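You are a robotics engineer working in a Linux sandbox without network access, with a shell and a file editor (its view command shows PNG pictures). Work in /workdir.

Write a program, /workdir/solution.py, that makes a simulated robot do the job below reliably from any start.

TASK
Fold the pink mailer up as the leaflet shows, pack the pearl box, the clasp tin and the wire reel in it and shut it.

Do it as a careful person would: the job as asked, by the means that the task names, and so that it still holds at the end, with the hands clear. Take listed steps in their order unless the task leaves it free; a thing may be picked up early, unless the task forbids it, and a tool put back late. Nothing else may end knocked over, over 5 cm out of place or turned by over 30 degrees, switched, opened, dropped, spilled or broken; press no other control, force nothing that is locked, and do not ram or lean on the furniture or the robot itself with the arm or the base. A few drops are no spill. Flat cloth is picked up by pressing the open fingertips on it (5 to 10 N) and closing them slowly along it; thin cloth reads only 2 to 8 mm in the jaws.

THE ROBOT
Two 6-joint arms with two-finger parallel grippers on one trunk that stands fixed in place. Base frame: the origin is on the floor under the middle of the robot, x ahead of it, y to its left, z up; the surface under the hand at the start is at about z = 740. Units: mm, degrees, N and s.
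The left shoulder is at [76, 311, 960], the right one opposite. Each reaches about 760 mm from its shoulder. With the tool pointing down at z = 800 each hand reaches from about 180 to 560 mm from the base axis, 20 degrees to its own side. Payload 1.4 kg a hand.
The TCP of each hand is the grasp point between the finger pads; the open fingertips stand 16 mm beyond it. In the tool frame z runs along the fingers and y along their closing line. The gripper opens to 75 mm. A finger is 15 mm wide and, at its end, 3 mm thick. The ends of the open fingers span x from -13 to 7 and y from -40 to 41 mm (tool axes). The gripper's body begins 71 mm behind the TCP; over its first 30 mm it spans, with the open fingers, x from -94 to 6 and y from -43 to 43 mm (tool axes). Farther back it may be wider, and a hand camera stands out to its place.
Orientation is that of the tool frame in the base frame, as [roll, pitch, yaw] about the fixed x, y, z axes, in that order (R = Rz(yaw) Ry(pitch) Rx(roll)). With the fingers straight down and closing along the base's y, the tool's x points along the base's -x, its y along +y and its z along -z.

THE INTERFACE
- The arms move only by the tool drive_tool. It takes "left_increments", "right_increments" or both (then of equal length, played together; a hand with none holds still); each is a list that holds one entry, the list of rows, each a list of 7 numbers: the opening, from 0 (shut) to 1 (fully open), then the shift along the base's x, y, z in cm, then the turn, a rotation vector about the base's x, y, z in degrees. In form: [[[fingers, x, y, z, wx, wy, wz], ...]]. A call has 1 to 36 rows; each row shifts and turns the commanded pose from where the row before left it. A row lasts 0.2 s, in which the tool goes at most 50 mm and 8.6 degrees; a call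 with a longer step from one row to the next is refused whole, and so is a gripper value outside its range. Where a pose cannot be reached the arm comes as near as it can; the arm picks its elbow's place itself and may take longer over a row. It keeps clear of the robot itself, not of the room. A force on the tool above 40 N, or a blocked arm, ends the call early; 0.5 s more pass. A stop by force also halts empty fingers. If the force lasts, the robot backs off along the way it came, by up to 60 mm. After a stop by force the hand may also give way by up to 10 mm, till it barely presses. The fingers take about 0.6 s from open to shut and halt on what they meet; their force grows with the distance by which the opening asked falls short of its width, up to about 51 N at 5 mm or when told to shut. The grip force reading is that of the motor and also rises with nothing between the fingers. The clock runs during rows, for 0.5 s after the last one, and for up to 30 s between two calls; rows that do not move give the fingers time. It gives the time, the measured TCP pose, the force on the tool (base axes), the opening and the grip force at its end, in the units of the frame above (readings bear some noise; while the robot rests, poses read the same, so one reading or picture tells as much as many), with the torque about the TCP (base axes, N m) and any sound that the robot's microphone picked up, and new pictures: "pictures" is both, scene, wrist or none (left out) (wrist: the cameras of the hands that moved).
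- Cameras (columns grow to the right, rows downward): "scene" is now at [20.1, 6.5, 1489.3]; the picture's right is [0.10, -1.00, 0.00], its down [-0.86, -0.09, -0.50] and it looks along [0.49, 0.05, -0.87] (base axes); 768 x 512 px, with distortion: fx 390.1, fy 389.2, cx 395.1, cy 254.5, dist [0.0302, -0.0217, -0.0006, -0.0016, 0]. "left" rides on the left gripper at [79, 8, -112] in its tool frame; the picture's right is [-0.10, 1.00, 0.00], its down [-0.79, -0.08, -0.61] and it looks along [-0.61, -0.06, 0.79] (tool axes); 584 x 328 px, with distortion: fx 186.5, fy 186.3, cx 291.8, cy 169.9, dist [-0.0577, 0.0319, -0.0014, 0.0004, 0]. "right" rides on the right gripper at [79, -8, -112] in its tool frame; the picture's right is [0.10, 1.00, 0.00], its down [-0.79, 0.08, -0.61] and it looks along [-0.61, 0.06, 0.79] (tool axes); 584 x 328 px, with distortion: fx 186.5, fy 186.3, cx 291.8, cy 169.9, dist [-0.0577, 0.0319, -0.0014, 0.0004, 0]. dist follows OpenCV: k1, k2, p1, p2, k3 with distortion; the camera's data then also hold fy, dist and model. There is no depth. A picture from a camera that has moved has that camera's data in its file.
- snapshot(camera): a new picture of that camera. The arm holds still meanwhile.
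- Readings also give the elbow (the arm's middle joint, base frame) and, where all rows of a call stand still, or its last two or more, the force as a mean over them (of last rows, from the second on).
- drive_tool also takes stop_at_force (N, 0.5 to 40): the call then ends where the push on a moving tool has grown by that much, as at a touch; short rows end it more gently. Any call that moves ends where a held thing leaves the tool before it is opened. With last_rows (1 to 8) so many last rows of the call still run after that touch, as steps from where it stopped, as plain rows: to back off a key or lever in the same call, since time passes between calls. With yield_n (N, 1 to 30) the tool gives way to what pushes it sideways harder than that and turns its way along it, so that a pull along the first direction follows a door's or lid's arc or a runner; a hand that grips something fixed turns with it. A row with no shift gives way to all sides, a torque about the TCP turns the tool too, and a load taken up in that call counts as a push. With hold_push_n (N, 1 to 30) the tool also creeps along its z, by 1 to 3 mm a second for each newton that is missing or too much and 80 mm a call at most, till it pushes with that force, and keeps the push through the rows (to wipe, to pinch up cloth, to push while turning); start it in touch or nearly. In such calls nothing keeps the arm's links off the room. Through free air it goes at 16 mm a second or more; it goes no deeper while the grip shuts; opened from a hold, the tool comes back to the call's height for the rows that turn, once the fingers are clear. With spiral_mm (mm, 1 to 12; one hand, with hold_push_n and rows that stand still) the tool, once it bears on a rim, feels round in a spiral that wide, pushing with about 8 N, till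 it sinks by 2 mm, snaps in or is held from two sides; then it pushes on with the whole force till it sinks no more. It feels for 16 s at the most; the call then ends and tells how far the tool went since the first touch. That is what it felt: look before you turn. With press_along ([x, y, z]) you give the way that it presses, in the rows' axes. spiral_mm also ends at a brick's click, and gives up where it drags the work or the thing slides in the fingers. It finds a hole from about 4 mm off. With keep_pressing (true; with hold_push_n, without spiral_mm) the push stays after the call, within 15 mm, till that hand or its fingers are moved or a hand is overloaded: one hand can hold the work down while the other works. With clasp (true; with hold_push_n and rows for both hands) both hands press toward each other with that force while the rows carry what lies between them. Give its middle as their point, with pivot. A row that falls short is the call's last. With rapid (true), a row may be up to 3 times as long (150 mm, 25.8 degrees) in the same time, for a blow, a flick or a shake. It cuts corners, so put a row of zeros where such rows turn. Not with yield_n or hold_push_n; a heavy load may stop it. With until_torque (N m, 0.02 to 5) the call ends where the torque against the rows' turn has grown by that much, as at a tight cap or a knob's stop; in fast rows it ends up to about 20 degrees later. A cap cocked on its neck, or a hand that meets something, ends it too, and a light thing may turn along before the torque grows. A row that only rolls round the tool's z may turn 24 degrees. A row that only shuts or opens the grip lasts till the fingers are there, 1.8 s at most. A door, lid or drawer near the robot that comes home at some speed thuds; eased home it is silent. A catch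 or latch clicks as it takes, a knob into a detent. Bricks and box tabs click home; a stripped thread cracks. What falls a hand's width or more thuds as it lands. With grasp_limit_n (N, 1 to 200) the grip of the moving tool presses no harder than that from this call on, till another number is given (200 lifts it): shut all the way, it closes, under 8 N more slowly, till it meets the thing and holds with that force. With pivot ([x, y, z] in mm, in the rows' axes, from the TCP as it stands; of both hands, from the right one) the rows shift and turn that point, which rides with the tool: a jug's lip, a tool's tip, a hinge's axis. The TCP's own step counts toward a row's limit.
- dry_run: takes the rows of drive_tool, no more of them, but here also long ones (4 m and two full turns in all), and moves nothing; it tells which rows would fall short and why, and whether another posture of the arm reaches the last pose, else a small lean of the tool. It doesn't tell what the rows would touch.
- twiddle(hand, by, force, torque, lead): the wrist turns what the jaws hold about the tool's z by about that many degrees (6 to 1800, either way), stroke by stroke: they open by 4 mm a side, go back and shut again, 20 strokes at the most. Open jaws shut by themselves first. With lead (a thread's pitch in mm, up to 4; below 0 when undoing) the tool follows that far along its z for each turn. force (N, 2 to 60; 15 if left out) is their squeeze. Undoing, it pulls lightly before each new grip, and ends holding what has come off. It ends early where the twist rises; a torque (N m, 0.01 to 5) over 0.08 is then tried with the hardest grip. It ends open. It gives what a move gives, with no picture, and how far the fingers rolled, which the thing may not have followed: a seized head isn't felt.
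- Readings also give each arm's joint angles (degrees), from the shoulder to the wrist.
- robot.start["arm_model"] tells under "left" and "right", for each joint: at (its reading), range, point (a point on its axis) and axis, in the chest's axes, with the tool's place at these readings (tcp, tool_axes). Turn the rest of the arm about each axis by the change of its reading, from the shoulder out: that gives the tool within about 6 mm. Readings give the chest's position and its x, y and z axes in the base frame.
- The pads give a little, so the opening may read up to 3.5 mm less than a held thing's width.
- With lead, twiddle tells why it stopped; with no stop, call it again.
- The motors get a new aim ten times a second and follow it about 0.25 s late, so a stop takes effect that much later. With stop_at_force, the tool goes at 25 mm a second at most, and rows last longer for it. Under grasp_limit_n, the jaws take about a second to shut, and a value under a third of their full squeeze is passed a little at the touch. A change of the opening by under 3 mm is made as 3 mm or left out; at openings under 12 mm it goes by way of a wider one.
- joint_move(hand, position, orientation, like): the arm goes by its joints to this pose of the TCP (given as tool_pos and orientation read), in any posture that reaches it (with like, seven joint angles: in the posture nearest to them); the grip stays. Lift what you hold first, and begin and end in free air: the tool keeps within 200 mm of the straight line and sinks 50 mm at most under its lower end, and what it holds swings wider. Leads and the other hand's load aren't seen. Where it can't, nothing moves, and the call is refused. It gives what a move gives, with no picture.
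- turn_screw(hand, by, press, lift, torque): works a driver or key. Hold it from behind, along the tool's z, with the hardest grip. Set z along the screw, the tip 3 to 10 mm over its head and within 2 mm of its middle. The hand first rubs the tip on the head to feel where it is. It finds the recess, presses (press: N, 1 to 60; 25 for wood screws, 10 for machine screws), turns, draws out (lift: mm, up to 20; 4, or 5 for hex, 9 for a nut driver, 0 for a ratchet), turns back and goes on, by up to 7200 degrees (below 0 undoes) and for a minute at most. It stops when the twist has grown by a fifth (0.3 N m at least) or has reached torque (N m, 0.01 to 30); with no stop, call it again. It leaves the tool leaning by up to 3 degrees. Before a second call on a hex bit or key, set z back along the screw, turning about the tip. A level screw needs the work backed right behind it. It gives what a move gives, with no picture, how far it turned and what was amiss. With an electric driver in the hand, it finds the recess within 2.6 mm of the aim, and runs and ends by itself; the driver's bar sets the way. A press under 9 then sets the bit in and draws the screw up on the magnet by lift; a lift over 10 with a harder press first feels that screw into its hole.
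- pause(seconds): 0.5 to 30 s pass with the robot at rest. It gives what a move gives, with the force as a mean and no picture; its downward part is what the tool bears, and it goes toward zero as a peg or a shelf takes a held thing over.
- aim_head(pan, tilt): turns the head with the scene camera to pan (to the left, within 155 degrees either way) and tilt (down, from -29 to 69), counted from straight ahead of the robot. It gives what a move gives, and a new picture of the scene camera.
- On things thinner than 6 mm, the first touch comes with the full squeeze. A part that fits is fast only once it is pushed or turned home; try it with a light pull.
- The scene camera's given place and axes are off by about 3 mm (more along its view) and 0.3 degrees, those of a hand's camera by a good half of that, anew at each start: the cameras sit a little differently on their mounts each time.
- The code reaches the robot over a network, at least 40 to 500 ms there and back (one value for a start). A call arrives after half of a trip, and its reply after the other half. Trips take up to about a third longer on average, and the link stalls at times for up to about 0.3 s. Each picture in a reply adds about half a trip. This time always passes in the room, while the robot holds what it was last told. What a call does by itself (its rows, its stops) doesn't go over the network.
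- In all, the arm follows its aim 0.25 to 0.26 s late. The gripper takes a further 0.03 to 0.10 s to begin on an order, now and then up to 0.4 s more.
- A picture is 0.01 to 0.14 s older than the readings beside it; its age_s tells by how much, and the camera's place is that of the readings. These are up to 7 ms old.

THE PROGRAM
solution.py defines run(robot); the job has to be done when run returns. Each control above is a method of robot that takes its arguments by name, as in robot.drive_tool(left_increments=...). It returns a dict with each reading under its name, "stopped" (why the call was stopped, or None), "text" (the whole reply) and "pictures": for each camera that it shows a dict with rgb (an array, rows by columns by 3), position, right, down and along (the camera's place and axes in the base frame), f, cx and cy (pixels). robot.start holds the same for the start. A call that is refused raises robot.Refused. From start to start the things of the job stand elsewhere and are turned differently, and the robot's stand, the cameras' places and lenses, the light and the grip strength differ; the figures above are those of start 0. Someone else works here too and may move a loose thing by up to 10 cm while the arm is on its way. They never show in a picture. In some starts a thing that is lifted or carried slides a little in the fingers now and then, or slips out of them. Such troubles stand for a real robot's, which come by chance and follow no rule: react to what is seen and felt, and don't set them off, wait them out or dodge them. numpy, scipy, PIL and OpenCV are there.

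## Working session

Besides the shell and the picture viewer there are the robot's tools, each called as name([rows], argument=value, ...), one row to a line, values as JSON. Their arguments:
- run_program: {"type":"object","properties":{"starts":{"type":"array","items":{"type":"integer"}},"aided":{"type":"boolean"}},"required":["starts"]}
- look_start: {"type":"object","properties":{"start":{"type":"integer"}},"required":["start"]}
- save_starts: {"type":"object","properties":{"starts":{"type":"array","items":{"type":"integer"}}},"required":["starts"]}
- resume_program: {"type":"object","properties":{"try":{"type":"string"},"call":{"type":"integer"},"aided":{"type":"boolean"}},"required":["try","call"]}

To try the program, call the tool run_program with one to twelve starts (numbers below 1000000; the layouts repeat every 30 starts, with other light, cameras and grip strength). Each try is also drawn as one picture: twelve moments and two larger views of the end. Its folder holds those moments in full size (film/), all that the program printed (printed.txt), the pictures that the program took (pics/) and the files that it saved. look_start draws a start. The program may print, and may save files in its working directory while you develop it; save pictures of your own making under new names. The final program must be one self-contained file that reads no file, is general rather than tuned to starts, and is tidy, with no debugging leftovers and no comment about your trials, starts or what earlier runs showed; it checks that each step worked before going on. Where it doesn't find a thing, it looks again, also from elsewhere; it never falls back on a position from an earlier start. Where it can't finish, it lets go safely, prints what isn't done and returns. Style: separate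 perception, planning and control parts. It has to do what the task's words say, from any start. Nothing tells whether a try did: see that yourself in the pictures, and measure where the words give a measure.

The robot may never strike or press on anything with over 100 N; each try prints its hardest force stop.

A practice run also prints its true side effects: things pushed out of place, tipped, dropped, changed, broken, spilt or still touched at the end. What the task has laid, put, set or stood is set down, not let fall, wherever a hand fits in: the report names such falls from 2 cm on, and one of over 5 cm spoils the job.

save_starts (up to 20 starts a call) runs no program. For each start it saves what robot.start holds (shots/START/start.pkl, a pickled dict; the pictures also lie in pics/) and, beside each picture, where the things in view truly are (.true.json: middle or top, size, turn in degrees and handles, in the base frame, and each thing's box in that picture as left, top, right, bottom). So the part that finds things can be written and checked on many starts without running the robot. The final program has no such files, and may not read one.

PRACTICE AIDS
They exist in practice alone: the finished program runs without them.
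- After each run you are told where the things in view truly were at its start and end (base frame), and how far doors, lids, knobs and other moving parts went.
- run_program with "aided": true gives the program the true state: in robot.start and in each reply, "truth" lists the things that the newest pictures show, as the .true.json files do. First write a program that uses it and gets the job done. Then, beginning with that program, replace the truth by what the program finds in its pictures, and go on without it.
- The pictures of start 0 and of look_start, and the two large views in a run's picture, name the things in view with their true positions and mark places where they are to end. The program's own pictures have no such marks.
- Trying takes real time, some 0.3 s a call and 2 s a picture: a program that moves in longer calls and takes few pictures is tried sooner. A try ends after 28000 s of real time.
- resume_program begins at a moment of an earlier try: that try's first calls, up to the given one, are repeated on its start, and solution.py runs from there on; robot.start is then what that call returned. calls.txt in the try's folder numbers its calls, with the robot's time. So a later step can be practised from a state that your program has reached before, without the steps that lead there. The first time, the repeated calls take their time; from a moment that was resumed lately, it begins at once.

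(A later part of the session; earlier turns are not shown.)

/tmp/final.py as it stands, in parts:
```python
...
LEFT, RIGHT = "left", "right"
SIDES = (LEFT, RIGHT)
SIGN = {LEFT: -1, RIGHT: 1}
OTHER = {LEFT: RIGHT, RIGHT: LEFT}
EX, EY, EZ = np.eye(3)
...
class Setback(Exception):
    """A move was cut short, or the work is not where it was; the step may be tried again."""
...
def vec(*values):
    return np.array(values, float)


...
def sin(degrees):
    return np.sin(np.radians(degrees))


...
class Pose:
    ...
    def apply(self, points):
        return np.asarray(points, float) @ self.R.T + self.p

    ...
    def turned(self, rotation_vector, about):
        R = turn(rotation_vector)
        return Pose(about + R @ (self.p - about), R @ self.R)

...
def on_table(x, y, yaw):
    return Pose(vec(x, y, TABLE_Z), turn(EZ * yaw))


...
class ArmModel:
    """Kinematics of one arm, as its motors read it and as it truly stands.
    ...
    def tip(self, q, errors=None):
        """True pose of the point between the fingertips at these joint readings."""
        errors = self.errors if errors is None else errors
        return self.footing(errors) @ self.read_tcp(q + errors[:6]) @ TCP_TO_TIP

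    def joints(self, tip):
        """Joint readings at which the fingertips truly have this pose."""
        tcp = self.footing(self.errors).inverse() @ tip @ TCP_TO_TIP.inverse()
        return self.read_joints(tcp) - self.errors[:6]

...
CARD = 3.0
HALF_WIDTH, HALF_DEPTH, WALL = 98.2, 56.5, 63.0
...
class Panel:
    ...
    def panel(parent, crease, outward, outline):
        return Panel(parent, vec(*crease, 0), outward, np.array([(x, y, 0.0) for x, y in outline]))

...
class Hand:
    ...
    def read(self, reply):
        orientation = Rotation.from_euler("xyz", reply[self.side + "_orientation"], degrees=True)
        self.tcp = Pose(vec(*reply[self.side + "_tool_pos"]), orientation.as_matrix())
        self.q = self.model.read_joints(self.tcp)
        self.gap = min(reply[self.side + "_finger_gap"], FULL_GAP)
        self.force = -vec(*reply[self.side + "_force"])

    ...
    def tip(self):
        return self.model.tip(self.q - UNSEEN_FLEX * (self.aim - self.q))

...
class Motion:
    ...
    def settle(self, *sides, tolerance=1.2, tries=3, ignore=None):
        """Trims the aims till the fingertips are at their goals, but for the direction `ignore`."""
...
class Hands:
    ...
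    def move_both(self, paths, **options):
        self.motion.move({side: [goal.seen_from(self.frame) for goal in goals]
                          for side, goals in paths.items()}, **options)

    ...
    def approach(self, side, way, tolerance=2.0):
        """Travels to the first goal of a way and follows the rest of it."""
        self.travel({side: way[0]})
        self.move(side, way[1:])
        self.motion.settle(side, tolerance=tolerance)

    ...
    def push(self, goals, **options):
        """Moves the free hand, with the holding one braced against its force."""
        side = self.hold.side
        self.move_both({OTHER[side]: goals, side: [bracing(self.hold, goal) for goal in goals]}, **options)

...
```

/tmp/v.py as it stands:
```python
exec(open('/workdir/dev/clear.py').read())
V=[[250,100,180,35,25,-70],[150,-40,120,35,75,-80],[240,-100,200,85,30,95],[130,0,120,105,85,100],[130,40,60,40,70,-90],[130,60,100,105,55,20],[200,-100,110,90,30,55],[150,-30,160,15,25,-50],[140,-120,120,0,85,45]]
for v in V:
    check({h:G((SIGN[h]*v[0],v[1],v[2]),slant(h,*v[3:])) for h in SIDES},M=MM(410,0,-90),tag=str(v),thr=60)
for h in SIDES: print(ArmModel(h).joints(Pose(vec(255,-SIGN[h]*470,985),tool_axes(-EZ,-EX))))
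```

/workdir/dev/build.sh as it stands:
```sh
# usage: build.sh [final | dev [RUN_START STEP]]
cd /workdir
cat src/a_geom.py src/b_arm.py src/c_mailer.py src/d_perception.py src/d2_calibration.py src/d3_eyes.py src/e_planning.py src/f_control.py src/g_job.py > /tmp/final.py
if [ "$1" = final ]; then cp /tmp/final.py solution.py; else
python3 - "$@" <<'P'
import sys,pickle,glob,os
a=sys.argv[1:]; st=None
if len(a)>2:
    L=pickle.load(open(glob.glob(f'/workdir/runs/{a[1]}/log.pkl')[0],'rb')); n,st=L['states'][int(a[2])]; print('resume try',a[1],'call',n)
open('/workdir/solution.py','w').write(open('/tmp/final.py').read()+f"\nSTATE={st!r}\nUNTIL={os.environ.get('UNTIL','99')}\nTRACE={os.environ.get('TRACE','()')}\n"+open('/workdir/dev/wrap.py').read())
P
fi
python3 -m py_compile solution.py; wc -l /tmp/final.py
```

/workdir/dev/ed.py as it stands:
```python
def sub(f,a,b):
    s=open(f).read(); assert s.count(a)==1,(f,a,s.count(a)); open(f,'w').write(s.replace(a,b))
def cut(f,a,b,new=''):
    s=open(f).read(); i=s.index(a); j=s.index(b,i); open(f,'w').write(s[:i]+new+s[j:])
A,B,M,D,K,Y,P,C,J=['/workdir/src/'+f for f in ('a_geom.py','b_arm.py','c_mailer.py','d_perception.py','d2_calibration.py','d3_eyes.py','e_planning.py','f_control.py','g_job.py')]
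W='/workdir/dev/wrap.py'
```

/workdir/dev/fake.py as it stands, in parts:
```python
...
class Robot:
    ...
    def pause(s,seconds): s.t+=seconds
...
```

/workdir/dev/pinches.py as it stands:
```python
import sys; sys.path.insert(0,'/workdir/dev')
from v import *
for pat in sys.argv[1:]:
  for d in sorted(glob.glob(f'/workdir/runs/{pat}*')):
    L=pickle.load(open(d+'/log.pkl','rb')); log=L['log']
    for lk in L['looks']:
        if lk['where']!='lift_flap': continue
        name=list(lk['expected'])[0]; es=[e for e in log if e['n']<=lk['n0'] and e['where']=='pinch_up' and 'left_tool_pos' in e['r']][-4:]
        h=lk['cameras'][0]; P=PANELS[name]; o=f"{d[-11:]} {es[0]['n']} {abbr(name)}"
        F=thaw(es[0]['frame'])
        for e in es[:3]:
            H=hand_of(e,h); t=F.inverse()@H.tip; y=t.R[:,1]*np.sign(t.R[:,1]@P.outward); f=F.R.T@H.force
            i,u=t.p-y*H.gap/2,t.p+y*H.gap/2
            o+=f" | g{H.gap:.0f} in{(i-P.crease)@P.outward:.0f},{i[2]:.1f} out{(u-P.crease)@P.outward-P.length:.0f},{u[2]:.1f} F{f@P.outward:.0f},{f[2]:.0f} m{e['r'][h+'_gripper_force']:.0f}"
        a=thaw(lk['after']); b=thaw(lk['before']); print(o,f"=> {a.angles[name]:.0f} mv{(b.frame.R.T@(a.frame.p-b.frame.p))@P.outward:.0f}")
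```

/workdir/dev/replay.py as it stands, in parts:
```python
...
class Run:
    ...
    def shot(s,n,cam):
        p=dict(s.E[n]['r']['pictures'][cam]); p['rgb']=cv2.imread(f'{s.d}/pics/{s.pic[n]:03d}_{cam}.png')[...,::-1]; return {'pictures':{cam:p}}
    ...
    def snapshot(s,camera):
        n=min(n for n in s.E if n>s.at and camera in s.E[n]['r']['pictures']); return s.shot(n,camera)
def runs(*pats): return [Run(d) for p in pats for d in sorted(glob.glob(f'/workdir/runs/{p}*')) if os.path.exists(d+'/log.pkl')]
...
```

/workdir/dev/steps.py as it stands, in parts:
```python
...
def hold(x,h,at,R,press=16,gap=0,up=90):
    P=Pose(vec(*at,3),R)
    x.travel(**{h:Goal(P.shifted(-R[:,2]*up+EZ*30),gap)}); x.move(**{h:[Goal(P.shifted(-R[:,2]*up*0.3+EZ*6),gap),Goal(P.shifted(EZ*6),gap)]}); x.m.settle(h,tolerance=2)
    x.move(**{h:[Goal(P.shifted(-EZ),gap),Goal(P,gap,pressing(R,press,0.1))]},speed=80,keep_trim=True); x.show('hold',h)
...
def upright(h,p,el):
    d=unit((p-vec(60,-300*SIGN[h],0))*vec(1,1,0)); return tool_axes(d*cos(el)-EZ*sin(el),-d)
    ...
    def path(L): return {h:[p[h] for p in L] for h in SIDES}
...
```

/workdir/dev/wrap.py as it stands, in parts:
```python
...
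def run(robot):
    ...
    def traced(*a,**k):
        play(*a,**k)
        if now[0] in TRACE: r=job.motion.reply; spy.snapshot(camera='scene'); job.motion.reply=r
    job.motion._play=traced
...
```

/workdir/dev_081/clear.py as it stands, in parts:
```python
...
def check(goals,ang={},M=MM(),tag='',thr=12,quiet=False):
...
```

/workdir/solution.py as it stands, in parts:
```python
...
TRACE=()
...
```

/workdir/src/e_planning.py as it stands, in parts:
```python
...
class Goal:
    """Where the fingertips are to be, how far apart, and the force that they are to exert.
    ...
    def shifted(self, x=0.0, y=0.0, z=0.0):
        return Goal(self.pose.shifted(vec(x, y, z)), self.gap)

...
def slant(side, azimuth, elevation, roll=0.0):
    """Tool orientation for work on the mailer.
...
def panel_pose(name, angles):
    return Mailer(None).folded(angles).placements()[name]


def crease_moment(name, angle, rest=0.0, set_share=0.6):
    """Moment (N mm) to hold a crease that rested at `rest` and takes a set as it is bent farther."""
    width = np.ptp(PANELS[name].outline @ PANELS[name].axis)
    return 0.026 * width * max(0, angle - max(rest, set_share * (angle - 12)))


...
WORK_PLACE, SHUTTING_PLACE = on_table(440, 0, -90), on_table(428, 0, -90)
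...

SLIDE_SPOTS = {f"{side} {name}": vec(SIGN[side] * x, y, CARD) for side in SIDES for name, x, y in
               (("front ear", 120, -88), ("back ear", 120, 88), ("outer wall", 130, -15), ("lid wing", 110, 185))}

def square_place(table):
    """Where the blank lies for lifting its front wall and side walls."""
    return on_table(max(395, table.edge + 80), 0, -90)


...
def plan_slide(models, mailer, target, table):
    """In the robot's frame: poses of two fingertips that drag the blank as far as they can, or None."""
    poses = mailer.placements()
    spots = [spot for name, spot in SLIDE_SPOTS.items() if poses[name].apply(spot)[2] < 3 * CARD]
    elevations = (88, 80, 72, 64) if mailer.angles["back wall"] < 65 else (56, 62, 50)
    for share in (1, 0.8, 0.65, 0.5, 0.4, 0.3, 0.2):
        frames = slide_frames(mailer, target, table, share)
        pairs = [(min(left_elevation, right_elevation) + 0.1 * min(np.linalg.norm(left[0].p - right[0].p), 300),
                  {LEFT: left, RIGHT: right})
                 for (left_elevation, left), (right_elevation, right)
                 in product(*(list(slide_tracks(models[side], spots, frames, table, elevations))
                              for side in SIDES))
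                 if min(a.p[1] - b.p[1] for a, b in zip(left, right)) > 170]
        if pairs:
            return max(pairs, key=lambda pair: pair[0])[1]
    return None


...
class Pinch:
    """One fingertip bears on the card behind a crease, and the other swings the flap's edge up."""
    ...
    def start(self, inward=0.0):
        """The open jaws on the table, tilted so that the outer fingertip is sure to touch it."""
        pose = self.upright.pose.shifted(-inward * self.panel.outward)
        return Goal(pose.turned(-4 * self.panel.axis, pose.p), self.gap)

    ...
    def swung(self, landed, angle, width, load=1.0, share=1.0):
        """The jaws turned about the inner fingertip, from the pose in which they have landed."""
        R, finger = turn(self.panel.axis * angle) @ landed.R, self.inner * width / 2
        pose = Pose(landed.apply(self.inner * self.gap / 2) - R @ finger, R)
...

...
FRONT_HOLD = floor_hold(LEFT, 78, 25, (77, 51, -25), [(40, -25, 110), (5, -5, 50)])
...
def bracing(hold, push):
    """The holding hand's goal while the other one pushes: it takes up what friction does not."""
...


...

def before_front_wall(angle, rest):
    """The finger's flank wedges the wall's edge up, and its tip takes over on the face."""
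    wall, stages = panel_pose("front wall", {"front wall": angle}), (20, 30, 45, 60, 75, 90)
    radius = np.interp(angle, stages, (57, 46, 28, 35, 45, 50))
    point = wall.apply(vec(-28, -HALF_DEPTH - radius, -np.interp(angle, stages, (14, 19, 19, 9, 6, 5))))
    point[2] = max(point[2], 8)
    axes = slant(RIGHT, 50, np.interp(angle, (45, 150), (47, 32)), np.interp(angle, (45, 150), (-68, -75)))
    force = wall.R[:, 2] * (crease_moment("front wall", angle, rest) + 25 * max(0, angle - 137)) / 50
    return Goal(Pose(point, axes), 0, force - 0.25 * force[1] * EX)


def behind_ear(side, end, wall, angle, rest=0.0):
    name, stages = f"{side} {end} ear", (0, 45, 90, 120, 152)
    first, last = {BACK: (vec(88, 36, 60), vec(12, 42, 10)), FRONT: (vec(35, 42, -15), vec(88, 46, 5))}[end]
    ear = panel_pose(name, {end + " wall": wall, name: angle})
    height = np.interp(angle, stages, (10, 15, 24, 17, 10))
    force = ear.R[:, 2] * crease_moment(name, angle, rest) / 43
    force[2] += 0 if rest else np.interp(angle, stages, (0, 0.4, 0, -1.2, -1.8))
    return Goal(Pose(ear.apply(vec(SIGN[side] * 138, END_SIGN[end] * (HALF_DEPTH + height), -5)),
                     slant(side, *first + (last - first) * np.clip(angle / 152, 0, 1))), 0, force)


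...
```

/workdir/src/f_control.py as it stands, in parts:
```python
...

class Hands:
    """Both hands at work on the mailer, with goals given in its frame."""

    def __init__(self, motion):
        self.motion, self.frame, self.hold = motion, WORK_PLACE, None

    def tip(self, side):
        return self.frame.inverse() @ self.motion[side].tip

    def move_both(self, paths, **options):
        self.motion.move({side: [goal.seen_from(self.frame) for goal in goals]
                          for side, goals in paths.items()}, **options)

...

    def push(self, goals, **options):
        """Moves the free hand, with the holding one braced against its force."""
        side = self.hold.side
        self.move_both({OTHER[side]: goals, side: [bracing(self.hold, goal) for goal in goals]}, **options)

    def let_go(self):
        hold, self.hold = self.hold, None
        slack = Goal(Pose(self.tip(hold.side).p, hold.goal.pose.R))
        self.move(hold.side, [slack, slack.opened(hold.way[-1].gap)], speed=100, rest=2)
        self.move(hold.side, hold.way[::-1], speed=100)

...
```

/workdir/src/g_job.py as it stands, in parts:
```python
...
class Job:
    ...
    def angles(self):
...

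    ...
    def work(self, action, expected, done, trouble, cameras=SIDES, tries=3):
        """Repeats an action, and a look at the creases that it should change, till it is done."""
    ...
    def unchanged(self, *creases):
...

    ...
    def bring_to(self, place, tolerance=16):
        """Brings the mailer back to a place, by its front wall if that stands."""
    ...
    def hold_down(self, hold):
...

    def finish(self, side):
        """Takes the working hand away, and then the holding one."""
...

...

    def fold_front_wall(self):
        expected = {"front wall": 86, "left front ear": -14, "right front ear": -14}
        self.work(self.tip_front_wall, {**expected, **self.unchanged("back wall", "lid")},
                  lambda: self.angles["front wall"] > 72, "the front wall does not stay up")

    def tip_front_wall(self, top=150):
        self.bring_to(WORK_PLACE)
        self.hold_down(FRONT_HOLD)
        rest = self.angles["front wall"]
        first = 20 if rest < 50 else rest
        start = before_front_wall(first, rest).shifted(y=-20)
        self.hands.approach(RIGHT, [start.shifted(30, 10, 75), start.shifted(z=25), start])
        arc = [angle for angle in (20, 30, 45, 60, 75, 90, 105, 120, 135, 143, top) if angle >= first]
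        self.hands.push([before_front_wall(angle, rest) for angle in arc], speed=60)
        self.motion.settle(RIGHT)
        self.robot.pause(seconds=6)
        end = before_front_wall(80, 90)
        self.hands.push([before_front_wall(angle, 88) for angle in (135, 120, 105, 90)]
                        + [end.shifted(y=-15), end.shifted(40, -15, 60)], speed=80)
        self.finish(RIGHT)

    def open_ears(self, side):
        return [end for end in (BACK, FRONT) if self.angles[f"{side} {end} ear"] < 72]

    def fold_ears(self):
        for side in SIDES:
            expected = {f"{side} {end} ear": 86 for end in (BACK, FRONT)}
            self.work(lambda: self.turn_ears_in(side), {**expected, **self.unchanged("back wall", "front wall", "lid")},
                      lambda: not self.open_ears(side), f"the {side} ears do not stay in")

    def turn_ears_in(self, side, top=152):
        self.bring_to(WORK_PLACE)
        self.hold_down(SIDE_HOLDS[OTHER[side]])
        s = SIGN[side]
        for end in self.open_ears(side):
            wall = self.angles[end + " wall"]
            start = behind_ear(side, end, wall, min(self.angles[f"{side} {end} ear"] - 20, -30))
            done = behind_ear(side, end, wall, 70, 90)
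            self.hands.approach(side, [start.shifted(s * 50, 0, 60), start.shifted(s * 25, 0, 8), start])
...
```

```bash
cd /workdir && python3 dev/v.py 087_start3 204 218 lr FW,BW;  python3 dev/v.py 087_start3 231 238 lr FW,BW; python3 dev/pinches.py 087
```

```text
204 finish l[-198 -46 188] e[1 -3 -2] F[-1 1 1] g0 r[201 -53 192] e[-1 -1 2] F[-1 -2 0] g0 => [436, 4] -89 t0 BW85 FW16
208 hold_down l[-118 -1 113] e[0 -1 0] F[1 1 0] g0 r[201 -53 192] e[-1 -1 2] F[0 -1 0] g0 => [436, 4] -89 t0 BW85 FW16
210 hold_down l[-80 23 6] e[-2 -2 -3] F[1 1 -2] g0 r[201 -53 192] e[-1 -1 2] F[-1 -1 0] g0
211 hold_down l[-77 25 9] e[1 0 0] F[0 1 0] g0 r[201 -53 192] e[-1 -1 2] F[-1 -1 1] g0
212 hold_down l[-75 26 6] e[3 1 3] F[2 -1 -17] g0 r[201 -53 192] e[-1 -1 2] F[1 -2 0] g0
213 tip_front l[-75 25 6] e[3 0 3] F[2 0 -17] g0 r[4 -125 84] e[2 0 1] F[0 -2 -1] g0
214 tip_front l[-75 25 6] e[3 0 3] F[2 1 -18] g0 r[-26 -135 7] e[2 0 -1] F[-2 0 -1] g0
215 tip_front l[-75 25 6] e[3 0 3] F[3 1 -18] g0 r[-29 -134 9] e[-1 1 1] F[-1 0 0] g0
216 tip_front l[-71 36 13] e[7 11 10] F[0 -1 1] g0 r[-36 -120 7] e[-8 -104 -23] F[0 0 0] g10
217 fold_fron l[-75 27 7] e[-2 -5 -3] F[0 1 -1] g0 r[-35 -109 10] e[-2 6 5] F[-1 2 -5] g24
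218 fold_fron l[-75 27 7] e[-2 -5 -3] F[0 1 0] g0 r[10 -143 88] e[3 1 -3] F[2 -1 1] g24
231 hold_down l[-77 25 6] e[1 0 3] F[2 1 -16] g0 r[207 -57 192] e[1 1 2] F[0 -1 0] g0
232 tip_front l[-77 24 6] e[1 -1 3] F[1 0 -17] g0 r[3 -123 83] e[1 2 0] F[0 0 -1] g0
233 tip_front l[-77 24 6] e[1 -1 3] F[1 1 -16] g0 r[-24 -137 7] e[4 -2 -1] F[-1 0 -1] g0
234 tip_front l[-77 24 6] e[1 -1 3] F[1 2 -17] g0 r[-30 -132 9] e[-2 3 1] F[-1 1 -1] g0
235 tip_front l[-77 24 6] e[1 -1 3] F[2 1 -17] g0 r[-29 -135 8] e[-1 0 0] F[0 0 2] g0
236 tip_front l[-79 34 6] e[-1 9 3] F[0 -1 -8] g0 r[-1 -38 2] e[27 -22 -29] F[-8 17 -18] g0
237 tip_front l[-78 48 14] e[0 23 11] F[0 0 0] g0 r[-3 -36 7] e[25 -20 -24] F[1 0 1] g0
238 fold_fron l[-79 42 10] e[0 -1 0] F[0 1 -1] g0 r[-2 -36 5] e[0 0 -1] F[1 0 0] g0
/087_start0 75 FW | g75 in-7,61.5 out5,56.4 F-1,0 m0 | g59 in-0,8.0 out-17,45.5 F-5,-20 m10 | g71 in-4,70.6 out4,71.5 F1,1 m0 => 22 mv-0
/087_start0 84 LIW | g0 in293,242.7 out231,242.7 F0,-1 m28 | g75 in-6,63.7 out7,58.6 F0,-0 m0 | g59 in-5,6.4 out-22,44.9 F-4,-17 m5 => 19 mv-1
/087_start0 101 RIW | g0 in306,247.6 out245,247.6 F-1,1 m35 | g75 in-7,63.3 out6,58.4 F-0,-1 m0 | g59 in-5,7.2 out-23,46.5 F-4,-18 m4 => 21 mv-3
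/087_start0 118 RLW | g72 in76,72.3 out95,72.7 F2,-1 m0 | g67 in179,63.2 out180,58.4 F-1,-0 m0 | g50 in183,9.8 out161,42.3 F-2,-18 m7 => 23 mv0
087_start15 76 FW | g75 in-6,62.6 out5,57.5 F0,-2 m0 | g63 in-4,6.7 out-19,46.5 F-5,-19 m4 | g74 in-6,69.5 out6,70.6 F2,-1 m0 => 23 mv-1
087_start15 85 LIW | g0 in300,243.8 out238,243.8 F1,-1 m42 | g75 in-6,63.0 out7,58.1 F-2,0 m0 | g60 in-3,8.4 out-20,47.8 F-5,-17 m7 => 19 mv-1
087_start15 97 RIW | g0 in300,245.5 out239,245.5 F1,0 m20 | g75 in-6,60.6 out7,55.5 F-1,-1 m0 | g58 in-8,7.2 out-25,44.4 F-6,-15 m6 => 21 mv-7
087_start15 120 RLW | g70 in76,76.6 out94,76.8 F1,-0 m0 | g68 in180,58.7 out181,54.0 F-1,-2 m0 | g51 in181,9.2 out159,42.0 F-3,-17 m5 => 22 mv-1
/087_start3 69 FW | g75 in-8,62.3 out4,57.2 F-0,-1 m0 | g0 in-0,4.8 out-63,4.8 F2,-10 m0 | g12 in24,73.3 out-27,73.4 F2,-0 m0 => 15 mv7
/087_start3 80 LIW | g0 in286,245.4 out224,245.4 F0,0 m42 | g75 in-4,64.0 out9,58.9 F1,-1 m0 | g61 in-7,6.5 out-23,47.0 F-4,-17 m8 => 19 mv-3
/087_start3 100 RIW | g0 in315,246.4 out253,246.4 F-0,0 m0 | g74 in-5,62.1 out7,57.1 F0,-0 m0 | g59 in-3,5.5 out-20,44.7 F-4,-18 m6 => 22 mv-0
/087_start3 110 RLW | g71 in75,71.8 out94,72.0 F0,0 m0 | g67 in164,62.1 out169,57.7 F-1,-0 m0 | g50 in166,7.2 out147,39.7 F-3,-17 m5 => 21 mv-0
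```

```bash
cd /workdir && cat > /tmp/e.py <<'E'
exec(open('/workdir/dev/ed.py').read())
sub(W,"spy.snapshot(camera='scene'); job.motion.reply=r","[spy.snapshot(camera=c) for c in ['scene']+[c for c in SIDES if c in TRACE]]; job.motion.reply=r")
cut(P,'SLIDE_SPOTS =','def square_place','''SLIDE_SPOTS = [(f"{side} {name}", vec(SIGN[side] * x, y, CARD)) for side in SIDES for name, x, y in
               (("front ear", 120, -88), ("back ear", 120, 88), ("lid wing", 110, 185),
                ("outer wall", 130, -20), ("outer wall", 130, 0), ("outer wall", 130, 20))]


''')
sub(P,'in SLIDE_SPOTS.items() if','in SLIDE_SPOTS if')
E
python3 /tmp/e.py; TRACE='(5,"right")' UNTIL=5 sh dev/build.sh dev 087_start3 5
```

```text
resume try 087_start3 call 207
2108 /tmp/final.py
```

resume_program(try="087_start3", call=207, aided=true)

```text
start 3: the program ran to its end; ended at 530 s after 74 calls; force stops 0; side effects: none; picture: runs/088_start3/film.png
truly, at the start (base frame, mm): pink mailer middle [360.0, 81.0, 741.0], turned -101.0 degrees; pearl box middle [483.0, 364.0, 748.0], turned 34.0 degrees; pink mailer inside top [364.0, 81.0, 743.0], turned -101.0 degrees; clasp tin middle [375.0, 389.0, 748.0], turned -152.0 degrees; wire reel middle [511.0, -336.0, 748.0], turned -61.0 degrees; pink mailer right front ear middle [253.0, -21.0, 741.0], turned to -0.0 degrees (shut 90.0, open 0.0); pink mailer right outer wall middle [336.0, -46.0, 741.0], turned to -0.0 degrees (shut 90.0, open 0.0); pink mailer right wall top middle [330.0, -81.0, 741.0], turned to 0.0 degrees (shut 90.0, open 0.0); pink mailer right inner wall middle [323.0, -114.0, 741.0], turned to 0.0 degrees (shut 90.0, open 0.0); pink mailer front wall middle [274.0, 97.0,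 741.0], turned to 0.0 degrees (shut 90.0, open 0.0); pink mailer left front ear middle [297.0, 215.0, 741.0], turned to -0.0 degrees (shut 90.0, open 0.0); pink mailer right back ear middle [423.0, -52.0, 741.0], turned to 0.0 degrees (shut 90.0, open 0.0); pink mailer left wall top middle [390.0, 243.0, 741.0], turned to 0.0 degrees (shut 90.0, open 0.0); pink mailer left outer wall middle [384.0, 209.0, 741.0], turned to -0.0 degrees (shut 90.0, open 0.0); pink mailer left inner wall middle [396.0, 277.0, 741.0], turned to 0.0 degrees (shut 90.0, open 0.0); pink mailer back wall middle [446.0, 65.0, 741.0], turned to -0.0 degrees (shut 90.0, open 0.0)
truly, at the end (base frame, mm): pink mailer middle [463.0, 2.0, 741.0], turned -82.0 degrees; pearl box middle [479.0, 442.0, 748.0], turned 19.0 degrees; pink mailer inside top [467.0, 2.0, 743.0], turned -82.0 degrees; clasp tin middle [357.0, 440.0, 748.0], turned -143.0 degrees; wire reel middle [521.0, -426.0, 748.0], turned -70.0 degrees; pink mailer left lid wing middle [527.0, 121.0, 858.0], turned to 0.1 degrees (shut 90.0, open 0.0); pink mailer left inner wall middle [437.0, 197.0, 752.0], turned to 18.7 degrees (shut 90.0, open 0.0); pink mailer right front ear middle [397.0, -128.0, 756.0], turned to 0.0 degrees (shut 90.0, open 0.0); pink mailer left wall top middle [441.0, 165.0, 742.0], turned to 0.1 degrees (shut 90.0, open 0.0); pink mailer left front ear middle [365.0, 110.0, 756.0], turned to 0.0 degrees (shut 90.0, open 0.0); pink mailer right inner wall middle [489.0, -194.0, 752.0], turned to 19.6 degrees (shut 90.0, open 0.0); pink mailer right lid wing middle [559.0, -97.0, 857.0], turned to -7.3 degrees (shut 90.0, open 0.0); pink mailer left outer wall middle [446.0, 130.0, 742.0], turned to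 0.3 degrees (shut 90.0, open 0.0); pink mailer left back ear middle [514.0, 129.0, 770.0], turned to -11.1 degrees (shut 90.0, open 0.0); pink mailer right wall top middle [485.0, -162.0, 742.0], turned to 0.1 degrees (shut 90.0, open 0.0); pink mailer right outer wall middle [480.0, -127.0, 742.0], turned to 0.0 degrees (shut 90.0, open 0.0)
truly, parts that move: pink mailer right front ear turns from 90 (shut) to 0 (open) degrees: -0 at the start, -0 to -0 on the way, 0 at the end; pink mailer right outer wall turns from 90 (shut) to 0 (open) degrees: -0 at the start, -0.1 to 0.4 on the way, 0 at the end; pink mailer right wall top turns from 90 (shut) to 0 (open) degrees: 0 at the start, -0.2 to 2 on the way, 0.1 at the end; pink mailer right inner wall turns from 90 (shut) to 0 (open) degrees: 0 at the start, -0.2 to 43.2 on the way, 19.6 at the end; pink mailer front wall turns from 90 (shut) to 0 (open) degrees: 0 at the start, 0 to 36.6 on the way, 28.4 at the end; pink mailer left front ear turns from 90 (shut) to 0 (open) degrees: -0 at the start, -0 to -0 on the way, 0 at the end; pink mailer right back ear turns from 90 (shut) to 0 (open) degrees: 0 at the start, -24.9 to 5.6 on the way, -8 at the end; pink mailer left wall top turns from 90 (shut) to 0 (open) degrees: 0 at the start, -0.5 to 4.3 on the way, 0.1 at the end
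 ! 248 tip_front_wall stopped in row 2 (left hand): the arm was blocked (hand on something outside); the commanded pose is now the m
 setback 248 tip_front_wall stopped in row 2 (left hand): the arm was blocked (hand on s
 redo 281 front wall does not stay up FW 29/29 LFE -0/0 RFE 1/0 BW 78/79 lid 1/0
FAILED step 5 281 Failure('the front wall does not stay up')
calls 281 t 528 cpu 3
```

```bash
cd /workdir && python3 dev/v.py 088_start3 222 252 r FW; ls runs/088_start3/pics | grep right.png | tr '\n' ' '
```

```text
222 tip_front => [436, 4] -89 t0 FW16
224 tip_front r[-26 -134 7] e[2 0 -1] F[0 -1 -2] g0 => [436, 4] -89 t0 FW16
227 tip_front r[-29 -133 10] e[-1 1 2] F[1 -1 0] g0 => [436, 4] -89 t0 FW16
230 tip_front r[-28 -136 8] e[0 -2 0] F[0 0 0] g0 => [436, 4] -89 t0 FW16
233 tip_front r[-29 -117 9] e[-1 -2 1] F[-1 2 -2] g0 => [436, 4] -89 t0 FW16
236 tip_front r[-28 -117 4] e[0 -11 -4] F[-2 5 -4] g0 => [436, 4] -89 t0 FW11
239 tip_front r[-27 -117 0] e[1 -27 -8] F[-11 20 -19] g0 => [436, 4] -89 t0 FW8
242 tip_front r[-23 -107 13] e[5 -25 -14] F[-3 10 0] g0 => [444, 4] -86 t0 FW20
245 tip_front r[-22 -96 28] e[6 -22 -15] F[-4 11 -1] g0 => [446, 4] -86 t0 FW37
248 tip_front r[-20 -79 36] e[8 -18 -16] F[0 1 0] g0
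249 fold_fron r[-21 -77 38] e[0 0 0] F[0 1 0] g0 => [466, 3] -84 t6 FW29
252 fold_fron r[17 -102 130] e[-4 7 10] F[1 -1 1] g0
247_right.png 250_right.png 254_right.png 257_right.png 260_right.png 263_right.png 266_right.png 269_right.png 272_right.png 275_right.png 278_right.png 281_right.png 284_right.png 287_right.png 291_right.png 294_right.png 297_right.png 300_right.png 303_right.png 306_right.png 309_right.png 312_right.png 315_right.png 318_right.png 321_right.png 
```

```bash
cd /workdir && python3 - <<'E'
import sys; sys.path.insert(0,'/workdir/dev')
from replay import *
R=runs('088')[0]; ims=[]
for n in (232,235,238,241,244,247):
    im=R.shot(n,'right')['pictures']['right']['rgb'][60:260,190:400,::-1]; ims.append(cv2.resize(im,None,fx=2.4,fy=2.4,interpolation=cv2.INTER_CUBIC))
cv2.imwrite('pics/t.png',(255*(np.vstack([np.hstack(ims[:3]),np.hstack(ims[3:])])/255.)**0.7).astype(np.uint8))
E
```

```text
(no output)
```

View /workdir/pics/t.png

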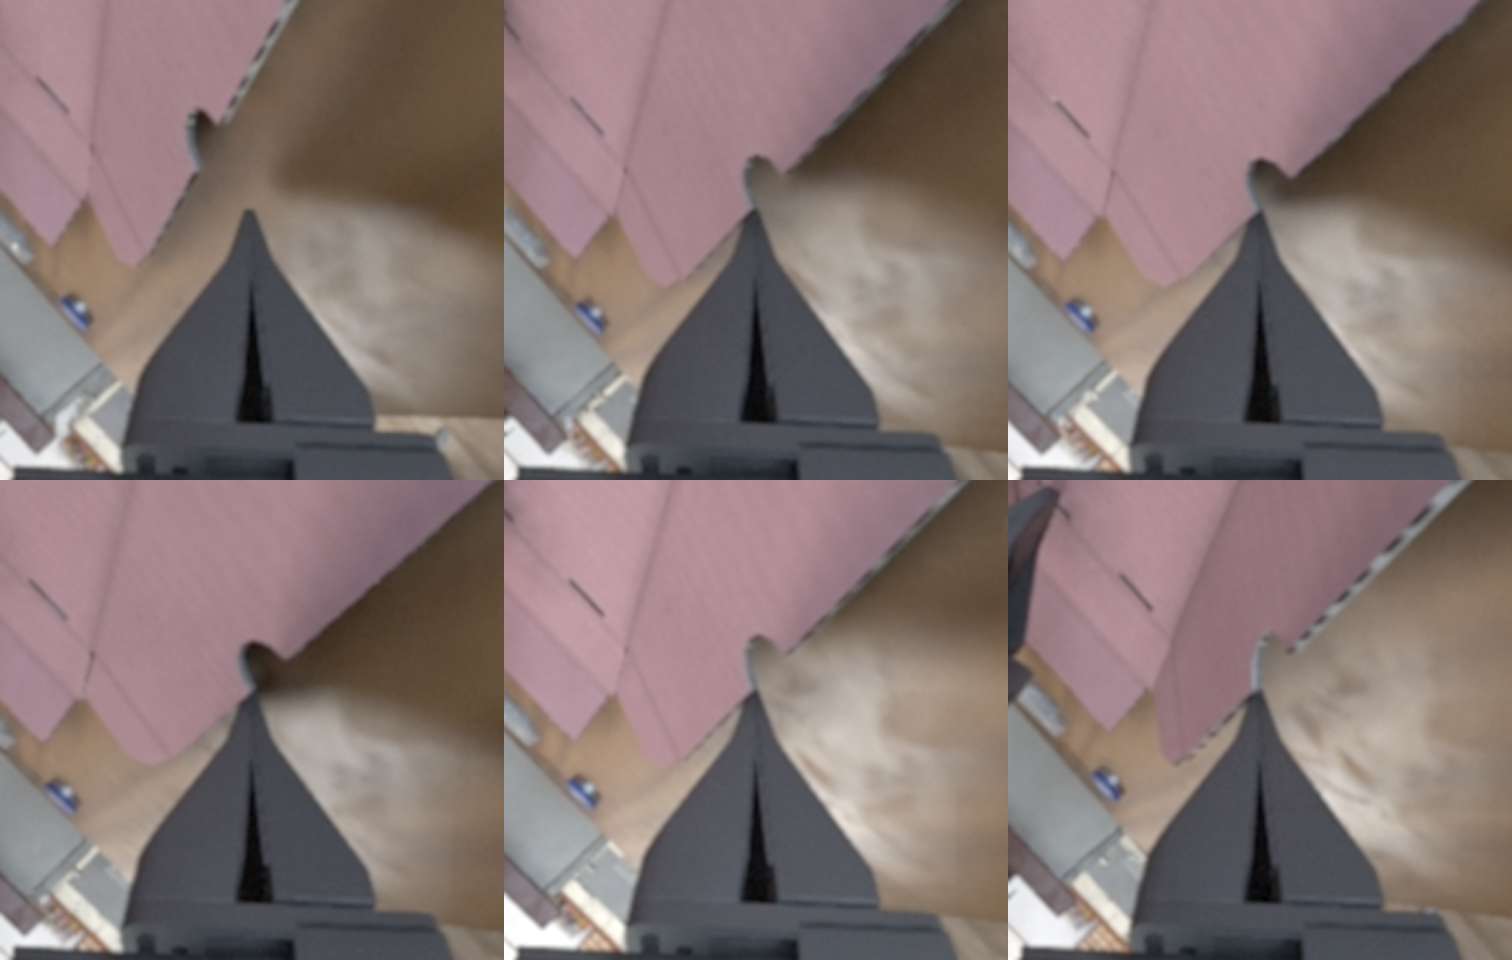

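```bash
cd /workdir && cat > /tmp/s3.py <<'E'
import sys; sys.path.insert(0,'/workdir/dev')
from fake import *
m=ArmModel(RIGHT)
for X,el,az in ((40,65,90),(40,55,90),(40,45,90),(40,75,90),(70,55,90),(70,45,90),(0,55,90)):
    p=Pinch(RIGHT,'front wall',(X,-56.5),az,el)
    for x in (385,430):
        F=on_table(x,0,-90); o=[]
        for a in (0,44,55,65,72):
            g=p.swung(p.start().pose.turned(2*p.panel.axis,p.start().pose.p).shifted(4*EZ),a,68); g.gap=64; q=m.joints(F@g.pose)
            c=[(round(d),n) for d,n in check({RIGHT:g},{'front wall':a},F,quiet=True) if d<12 and 'finger-front' not in n]
            o.append(f'{a}:{c}')
        print(X,el,x,*o,q)
E
python3 /tmp/s3.py
```

```text
40 65 385 0:[] 44:[] 55:[(1, 'r.joint')] 65:[(-29, 'r.joint')] 72:[(-35, 'r.joint'), (-1, 'r.j5-back wall'), (2, 'r.j5-table'), (3, 'r.j5-right lid wing'), (5, 'r.j5-lid'), (6, 'r.j5-right back ear')] [ 27.  99.  14. 128.  40. -76.]
40 65 430 0:[] 44:[(8, 'r.joint')] 55:[(-21, 'r.joint')] 65:[(-30, 'r.joint')] 72:[(-37, 'r.joint'), (4, 'r.j5-back wall'), (4, 'r.j5-right back ear'), (7, 'r.j5-table'), (9, 'r.j5-base'), (11, 'r.j5-right outer wall')] [ 25.  98.  14. 130.  42. -77.]
40 55 385 0:[] 44:[] 55:[] 65:[(-10, 'r.joint')] 72:[(-33, 'r.joint'), (-4, 'r.j5-back wall'), (-4, 'r.j5-table'), (0, 'r.j5-right lid wing'), (0, 'r.j5-lid'), (3, 'r.j5-right back ear')] [ 24.  99.  14. 126.  33. -75.]
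40 55 430 0:[] 44:[] 55:[(-6, 'r.joint')] 65:[(-28, 'r.joint')] 72:[(-35, 'r.joint'), (-1, 'r.j5-right back ear'), (2, 'r.j5-table'), (4, 'r.j5-back wall')] [ 22.  99.  14. 128.  35. -77.]
40 45 385 0:[] 44:[] 55:[] 65:[(4, 'r.joint')] 72:[(-13, 'r.joint'), (-8, 'r.j5-right back ear'), (-8, 'r.j5-table'), (0, 'r.j5-right lid wing'), (2, 'r.j5-back wall'), (3, 'r.j5-lid')] [ 22.  84.  46. 106.  26. -73.]
40 45 430 0:[] 44:[] 55:[(9, 'r.joint')] 65:[(-24, 'r.joint')] 72:[(-32, 'r.joint'), (-6, 'r.j5-right back ear'), (-5, 'r.j5-table'), (6, 'r.j5-back wall')] [ 20.  99.  14. 125.  27. -75.]
40 75 385 0:[] 44:[(12, 'r.joint')] 55:[(-13, 'r.joint')] 65:[(-31, 'r.joint')] 72:[(-38, 'r.joint'), (2, 'r.j5-back wall'), (5, 'r.j5-table'), (10, 'r.j5-lid')] [ 30.  99.  14. 131.  47. -76.]
40 75 430 0:[] 44:[(-6, 'r.joint')] 55:[(-24, 'r.joint')] 65:[(-33, 'r.joint')] 72:[(-39, 'r.joint'), (7, 'r.j5-base'), (8, 'r.j5-back wall'), (10, 'r.j5-table')] [ 28.  98.  14. 132.  49. -78.]
70 55 385 0:[] 44:[] 55:[(11, 'r.joint')] 65:[(-9, 'r.joint')] 72:[(-27, 'r.joint'), (-5, 'r.j5-table'), (0, 'r.j5-right lid wing'), (3, 'r.j5-right back ear'), (6, 'r.j5-lid'), (7, 'r.j5-back wall')] [ 21.  92.  29. 120.  36. -78.]
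70 55 430 0:[] 44:[] 55:[(-5, 'r.joint')] 65:[(-30, 'r.joint')] 72:[(-37, 'r.joint'), (-1, 'r.j5-right back ear'), (0, 'r.j5-table')] [ 19.  99.  14. 130.  37. -79.]
70 45 385 0:[] 44:[] 55:[] 65:[(1, 'r.joint')] 72:[(-13, 'r.joint'), (-9, 'r.j5-table'), (2, 'r.j5-right back ear'), (9, 'r.j5-right lid wing')] [ 18.  82.  51. 106.  29. -77.]
70 45 430 0:[] 44:[] 55:[(6, 'r.joint')] 65:[(-19, 'r.joint'), (12, 'r.j5-table')] 72:[(-34, 'r.joint'), (-7, 'r.j5-table'), (-5, 'r.j5-right back ear')] [ 16. 100.  14. 127.  30. -79.]
0 55 385 0:[] 44:[] 55:[] 65:[(-13, 'r.joint')] 72:[(-30, 'r.joint'), (-1, 'r.j5-back wall'), (0, 'r.j5-lid'), (1, 'r.j5-table')] [ 29.  99.  14. 123.  29. -70.]
0 55 430 0:[] 44:[] 55:[(-16, 'r.joint')] 65:[(-24, 'r.joint')] 72:[(-32, 'r.joint'), (2, 'r.j5-back wall'), (5, 'r.j5-table'), (7, 'r.j5-right back ear')] [ 26.  98.  14. 125.  31. -73.]
```

```bash
cd /workdir && cat > /tmp/e.py <<'E'
exec(open('/workdir/dev/ed.py').read())
cut(P,'def before_front_wall','def behind_ear','''def on_front_edge(angle, rest, press=0.0):
    """The finger's flank on the edge of the front wall, which clings to it as it goes up."""
    wall = panel_pose("front wall", {"front wall": angle})
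    edge = wall.apply(vec(-28, -HALF_DEPTH - WALL, -1.5))
    below = WALL * sin(rest) - 6
    force = press * wall.R[:, 1] + wall.R[:, 2] * crease_moment("front wall", angle, rest) / WALL
    return Goal(Pose(edge + vec(0, -4.5, -below), slant(RIGHT, 75, 64, -20)), 0,
                force - 0.25 * force[1] * EX, -below * EZ)


def under_front_wall(angle, rest):
    """The fingertip on the outer face of the front wall."""
    wall, stages = panel_pose("front wall", {"front wall": angle}), (45, 75, 90)
    point = wall.apply(vec(-28, -HALF_DEPTH - np.interp(angle, stages, (42, 47, 50)),
                           -np.interp(angle, stages, (12, 6, 5))))
    axes = slant(RIGHT, 50, np.interp(angle, (45, 150), (47, 32)), np.interp(angle, (45, 150), (-68, -75)))
    force = wall.R[:, 2] * (crease_moment("front wall", angle, rest) + 25 * max(0, angle - 137)) / 50
    return Goal(Pose(point, axes), 0, force - 0.25 * force[1] * EX)


''')
cut(J,'    def fold_front_wall','    def open_ears','''    def fold_front_wall(self):
        self.work(self.lift_front_wall, {"front wall": 42, **self.unchanged("back wall", "lid")},
                  lambda: self.angles["front wall"] > 33, "the front wall does not rise", tries=4)
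        expected = {"front wall": 86, "left front ear": -14, "right front ear": -14}
        self.work(self.tip_front_wall, {**expected, **self.unchanged("back wall", "lid")},
                  lambda: self.angles["front wall"] > 72, "the front wall does not stay up")

    def lift_front_wall(self, top=80):
        """Raises the front wall by its edge, far enough for a fingertip to get under it."""
        self.bring_to(WORK_PLACE)
        self.hold_down(FRONT_HOLD)
        rest = self.angles["front wall"]
        start = on_front_edge(rest, rest).shifted(y=-14)
        self.hands.approach(RIGHT, [start.shifted(z=70), start], 1.5)
        self.hands.push([on_front_edge(angle, rest, 3.5) for angle in np.linspace(rest, top, 7)], speed=50)
        self.robot.pause(seconds=3)
        end = on_front_edge(top - 20, rest)
        self.hands.push([end, end.shifted(0, -22, -4), end.shifted(20, -25, 60)], speed=80)
        self.finish(RIGHT)

    def tip_front_wall(self, top=150):
        """Bends the front wall far inward, from where it springs back upright."""
        self.bring_to(WORK_PLACE)
        self.hold_down(FRONT_HOLD)
        rest = self.angles["front wall"]
        arc = [under_front_wall(angle, rest) for angle in (30, 45, 60, 75, 90, 105, 120, 135, 143, top)
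               if angle > rest - 20]
        start = arc[0].shifted(y=-24)
        self.hands.approach(RIGHT, [start.shifted(30, 5, 75), start.shifted(z=25), start])
        self.hands.push(arc, speed=60)
        self.motion.settle(RIGHT)
        self.robot.pause(seconds=6)
        end = under_front_wall(80, 90)
        self.hands.push([under_front_wall(angle, 88) for angle in (135, 120, 105, 90)]
                        + [end.shifted(y=-15), end.shifted(40, -15, 60)], speed=80)
        self.finish(RIGHT)

''')
cut(C,'    def push(self','    def let_go','''    def push(self, goals, **options):
        """Moves the free hand, with the holding one braced against its force, unless it sticks."""
        holder, side = self.hold.side, OTHER[self.hold.side]
        for part in np.array_split(goals, (len(goals) + 2) // 3):
            self.move_both({side: part, holder: [bracing(self.hold, goal) for goal in part]}, **options)
            if np.linalg.norm(self.tip(side).p - part[-1].pose.p) > self.STUCK:
                raise Setback("the card does not give way")

''')
sub(C,'''    """Both hands at work on the mailer, with goals given in its frame."""
''','''    """Both hands at work on the mailer, with goals given in its frame."""

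    STUCK = 22.0
''')
sub(C,'''


class Hands:''','''
class Hands:''')
E
python3 /tmp/e.py; TRACE='(5,)' UNTIL=5 sh dev/build.sh dev 086_start8 5
```

```text
resume try 086_start8 call 233
2136 /tmp/final.py
```

resume_program(try="086_start8", call=233, aided=true)

```text
start 8: the program ran to its end; ended at 571 s after 44 calls; force stops 0; side effects: none; picture: runs/089_start8/film.png
truly, at the start (base frame, mm): pink mailer middle [394.0, -21.0, 741.0], turned -88.0 degrees; pearl box middle [666.0, 266.0, 748.0], turned 91.0 degrees; pink mailer inside top [398.0, -21.0, 743.0], turned -88.0 degrees; clasp tin middle [423.0, 296.0, 748.0], turned 148.0 degrees; wire reel middle [491.0, -398.0, 748.0], turned 29.0 degrees; pink mailer right wall top middle [400.0, -186.0, 741.0], turned to 0.0 degrees (shut 90.0, open 0.0); pink mailer right outer wall middle [399.0, -151.0, 741.0], turned to -0.0 degrees (shut 90.0, open 0.0); pink mailer right front ear middle [312.0, -144.0, 741.0], turned to -0.0 degrees (shut 90.0, open 0.0); pink mailer right inner wall middle [402.0, -220.0, 741.0], turned to 0.0 degrees (shut 90.0, open 0.0); pink mailer left front ear middle [303.0, 95.0, 741.0], turned to -0.0 degrees (shut 90.0, open 0.0); pink mailer left outer wall middle [389.0, 109.0, 741.0], turned to -0.0 degrees (shut 90.0, open 0.0); pink mailer left wall top middle [387.0, 144.0, 741.0], turned to 0.0 degrees (shut 90.0, open 0.0); pink mailer right back ear middle [485.0, -138.0, 741.0], turned to 0.0 degrees (shut 90.0, open 0.0); pink mailer left inner wall middle [386.0, 178.0, 741.0], turned to 0.0 degrees (shut 90.0, open 0.0); pink mailer front wall middle [306.0, -25.0, 741.0], turned to 0.0 degrees (shut 90.0, open 0.0); pink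 mailer left back ear middle [476.0, 102.0, 741.0], turned to 0.0 degrees (shut 90.0, open 0.0)
truly, at the end (base frame, mm): pink mailer middle [454.0, -4.0, 741.0], turned -85.0 degrees; pink mailer inside top [458.0, -4.0, 743.0], turned -85.0 degrees; clasp tin middle [423.0, 436.0, 748.0], turned 169.0 degrees; wire reel middle [435.0, -467.0, 748.0], turned 33.0 degrees; pink mailer left lid wing middle [512.0, 112.0, 859.0], turned to 0.1 degrees (shut 90.0, open 0.0); pink mailer left inner wall middle [436.0, 192.0, 751.0], turned to 18.2 degrees (shut 90.0, open 0.0); pink mailer right lid wing middle [533.0, -108.0, 859.0], turned to -1.8 degrees (shut 90.0, open 0.0); pink mailer right front ear middle [381.0, -132.0, 753.0], turned to 0.0 degrees (shut 90.0, open 0.0); pink mailer right inner wall middle [472.0, -201.0, 752.0], turned to 19.3 degrees (shut 90.0, open 0.0); pink mailer left wall top middle [439.0, 160.0, 742.0], turned to 0.4 degrees (shut 90.0, open 0.0); pink mailer left front ear middle [359.0, 107.0, 753.0], turned to -0.2 degrees (shut 90.0, open 0.0); pink mailer right wall top middle [469.0, -169.0, 742.0], turned to 0.1 degrees (shut 90.0, open 0.0); pink mailer left outer wall middle [442.0, 125.0, 742.0], turned to 0.0 degrees (shut 90.0, open 0.0); pink mailer left back ear middle [507.0, 120.0, 771.0], turned to -11.1 degrees (shut 90.0, open 0.0); pink mailer right outer wall middle [466.0, -134.0, 742.0], turned to 0.0 degrees (shut 90.0, open 0.0); pink mailer right back ear middle [528.0, -118.0, 771.0], turned to -8.2 degrees (shut 90.0, open 0.0)
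truly, parts that move: pink mailer right wall top turns from 90 (shut) to 0 (open) degrees: 0 at the start, -0.8 to 0.2 on the way, 0.1 at the end; pink mailer right outer wall turns from 90 (shut) to 0 (open) degrees: -0 at the start, -0.1 to 0.8 on the way, 0 at the end; pink mailer right front ear turns from 90 (shut) to 0 (open) degrees: -0 at the start, -0 to 0.1 on the way, 0 at the end; pink mailer right inner wall turns from 90 (shut) to 0 (open) degrees: 0 at the start, -0.1 to 43 on the way, 19.3 at the end; pink mailer left front ear turns from 90 (shut) to 0 (open) degrees: -0 at the start, -0.2 to 0.1 on the way, -0.2 at the end; pink mailer left outer wall turns from 90 (shut) to 0 (open) degrees: -0 at the start, -0.1 to 0.3 on the way, 0 at the end; pink mailer left wall top turns from 90 (shut) to 0 (open) degrees: 0 at the start, -0.2 to 1.3 on the way, 0.4 at the end; pink mailer right back ear turns from 90 (shut) to 0 (open) degrees: 0 at the start, -25 to 4.3 on the way, -8.2 at the end
 setback 258 lift_front_wall the card does not give way
 redo 277 front wall does not rise FW 22/22 BW 81/84 lid 4/-1
FAILED step 5 277 Failure('the front wall does not rise')
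calls 277 t 570 cpu 2
```

```bash
cd /workdir && python3 dev/v.py 089_start8 244 400 r FW,LFE,BW | grep -v "finish\|hold_down"; cat runs/089*/verbose.txt
```

```text
244 lift_fron => [444, 0] -90 t0 BW85 FW17 LFE0
245 lift_fron r[-26 -136 5] e[2 -1 -1] F[-1 1 -1] g0 => [444, 0] -90 t0 BW85 FW17 LFE0
247 lift_fron r[-27 -134 5] e[1 0 -1] F[-3 2 -1] g0 => [444, 0] -90 t0 BW85 FW17 LFE0
249 lift_fron r[-30 -114 11] e[-2 7 5] F[1 2 0] g0 => [444, 0] -90 t0 BW84 FW16 LFE0
251 lift_fron r[-30 -111 19] e[-2 5 3] F[-1 2 1] g0 => [444, 0] -90 t0 BW84 FW24 LFE0
253 lift_fron r[-29 -108 25] e[-1 2 0] F[0 4 0] g0 => [444, 0] -90 t0 BW84 FW31 LFE0
255 lift_fron r[-27 -100 35] e[1 -7 -4] F[-3 5 1] g0 => [445, -1] -89 t0 BW84 FW42 LFE0
257 lift_fron r[-15 -93 35] e[13 -20 -11] F[-4 7 0] g0 => [453, -4] -85 t0 BW84 FW43 LFE0
259 fold_fron r[-14 -101 37] e[1 -8 2] F[1 -1 0] g0 => [454, -4] -85 t0 BW84 FW22 LFE0
261 fold_fron r[16 -100 136] e[1 -3 2] F[2 0 2] g0 => [454, -4] -85 t0 BW84 FW22 LFE0
263 fold_fron r[203 -48 193] e[1 0 3] F[-1 -3 0] g0 => [454, -4] -85 t0 BW84 FW22 LFE0
265 fold_fron r[203 -49 193] e[1 -1 3] F[0 -1 0] g0 => [454, -4] -85 t0 BW84 FW22 LFE0
267 fold_fron r[203 -49 193] e[1 -1 3] F[0 -1 0] g0 => [454, -4] -85 t0 BW84 FW22 LFE0
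269 fold_fron r[203 -49 193] e[1 -1 3] F[1 -1 0] g0 => [454, -4] -85 t0 BW84 FW22 LFE0
271 fold_fron r[203 -49 193] e[1 -1 3] F[0 0 0] g0 => [454, -4] -85 t0 BW84 FW22 LFE0
273 fold_fron r[203 -49 193] e[1 -1 3] F[1 -1 0] g0 => [454, -4] -85 t0 BW84 FW22 LFE0 => [454, -4] -85 t0 BW84 FW22 LFE0
-- 5 folding the front wall up 233 530.5
 setback 258 lift_front_wall ('the card does not give way',)
277 fold_front_wall [451.  -3.] -85 d[-3.  1.] 0 t0 FW 22/22 BW 81/84 lid 4/-1
```

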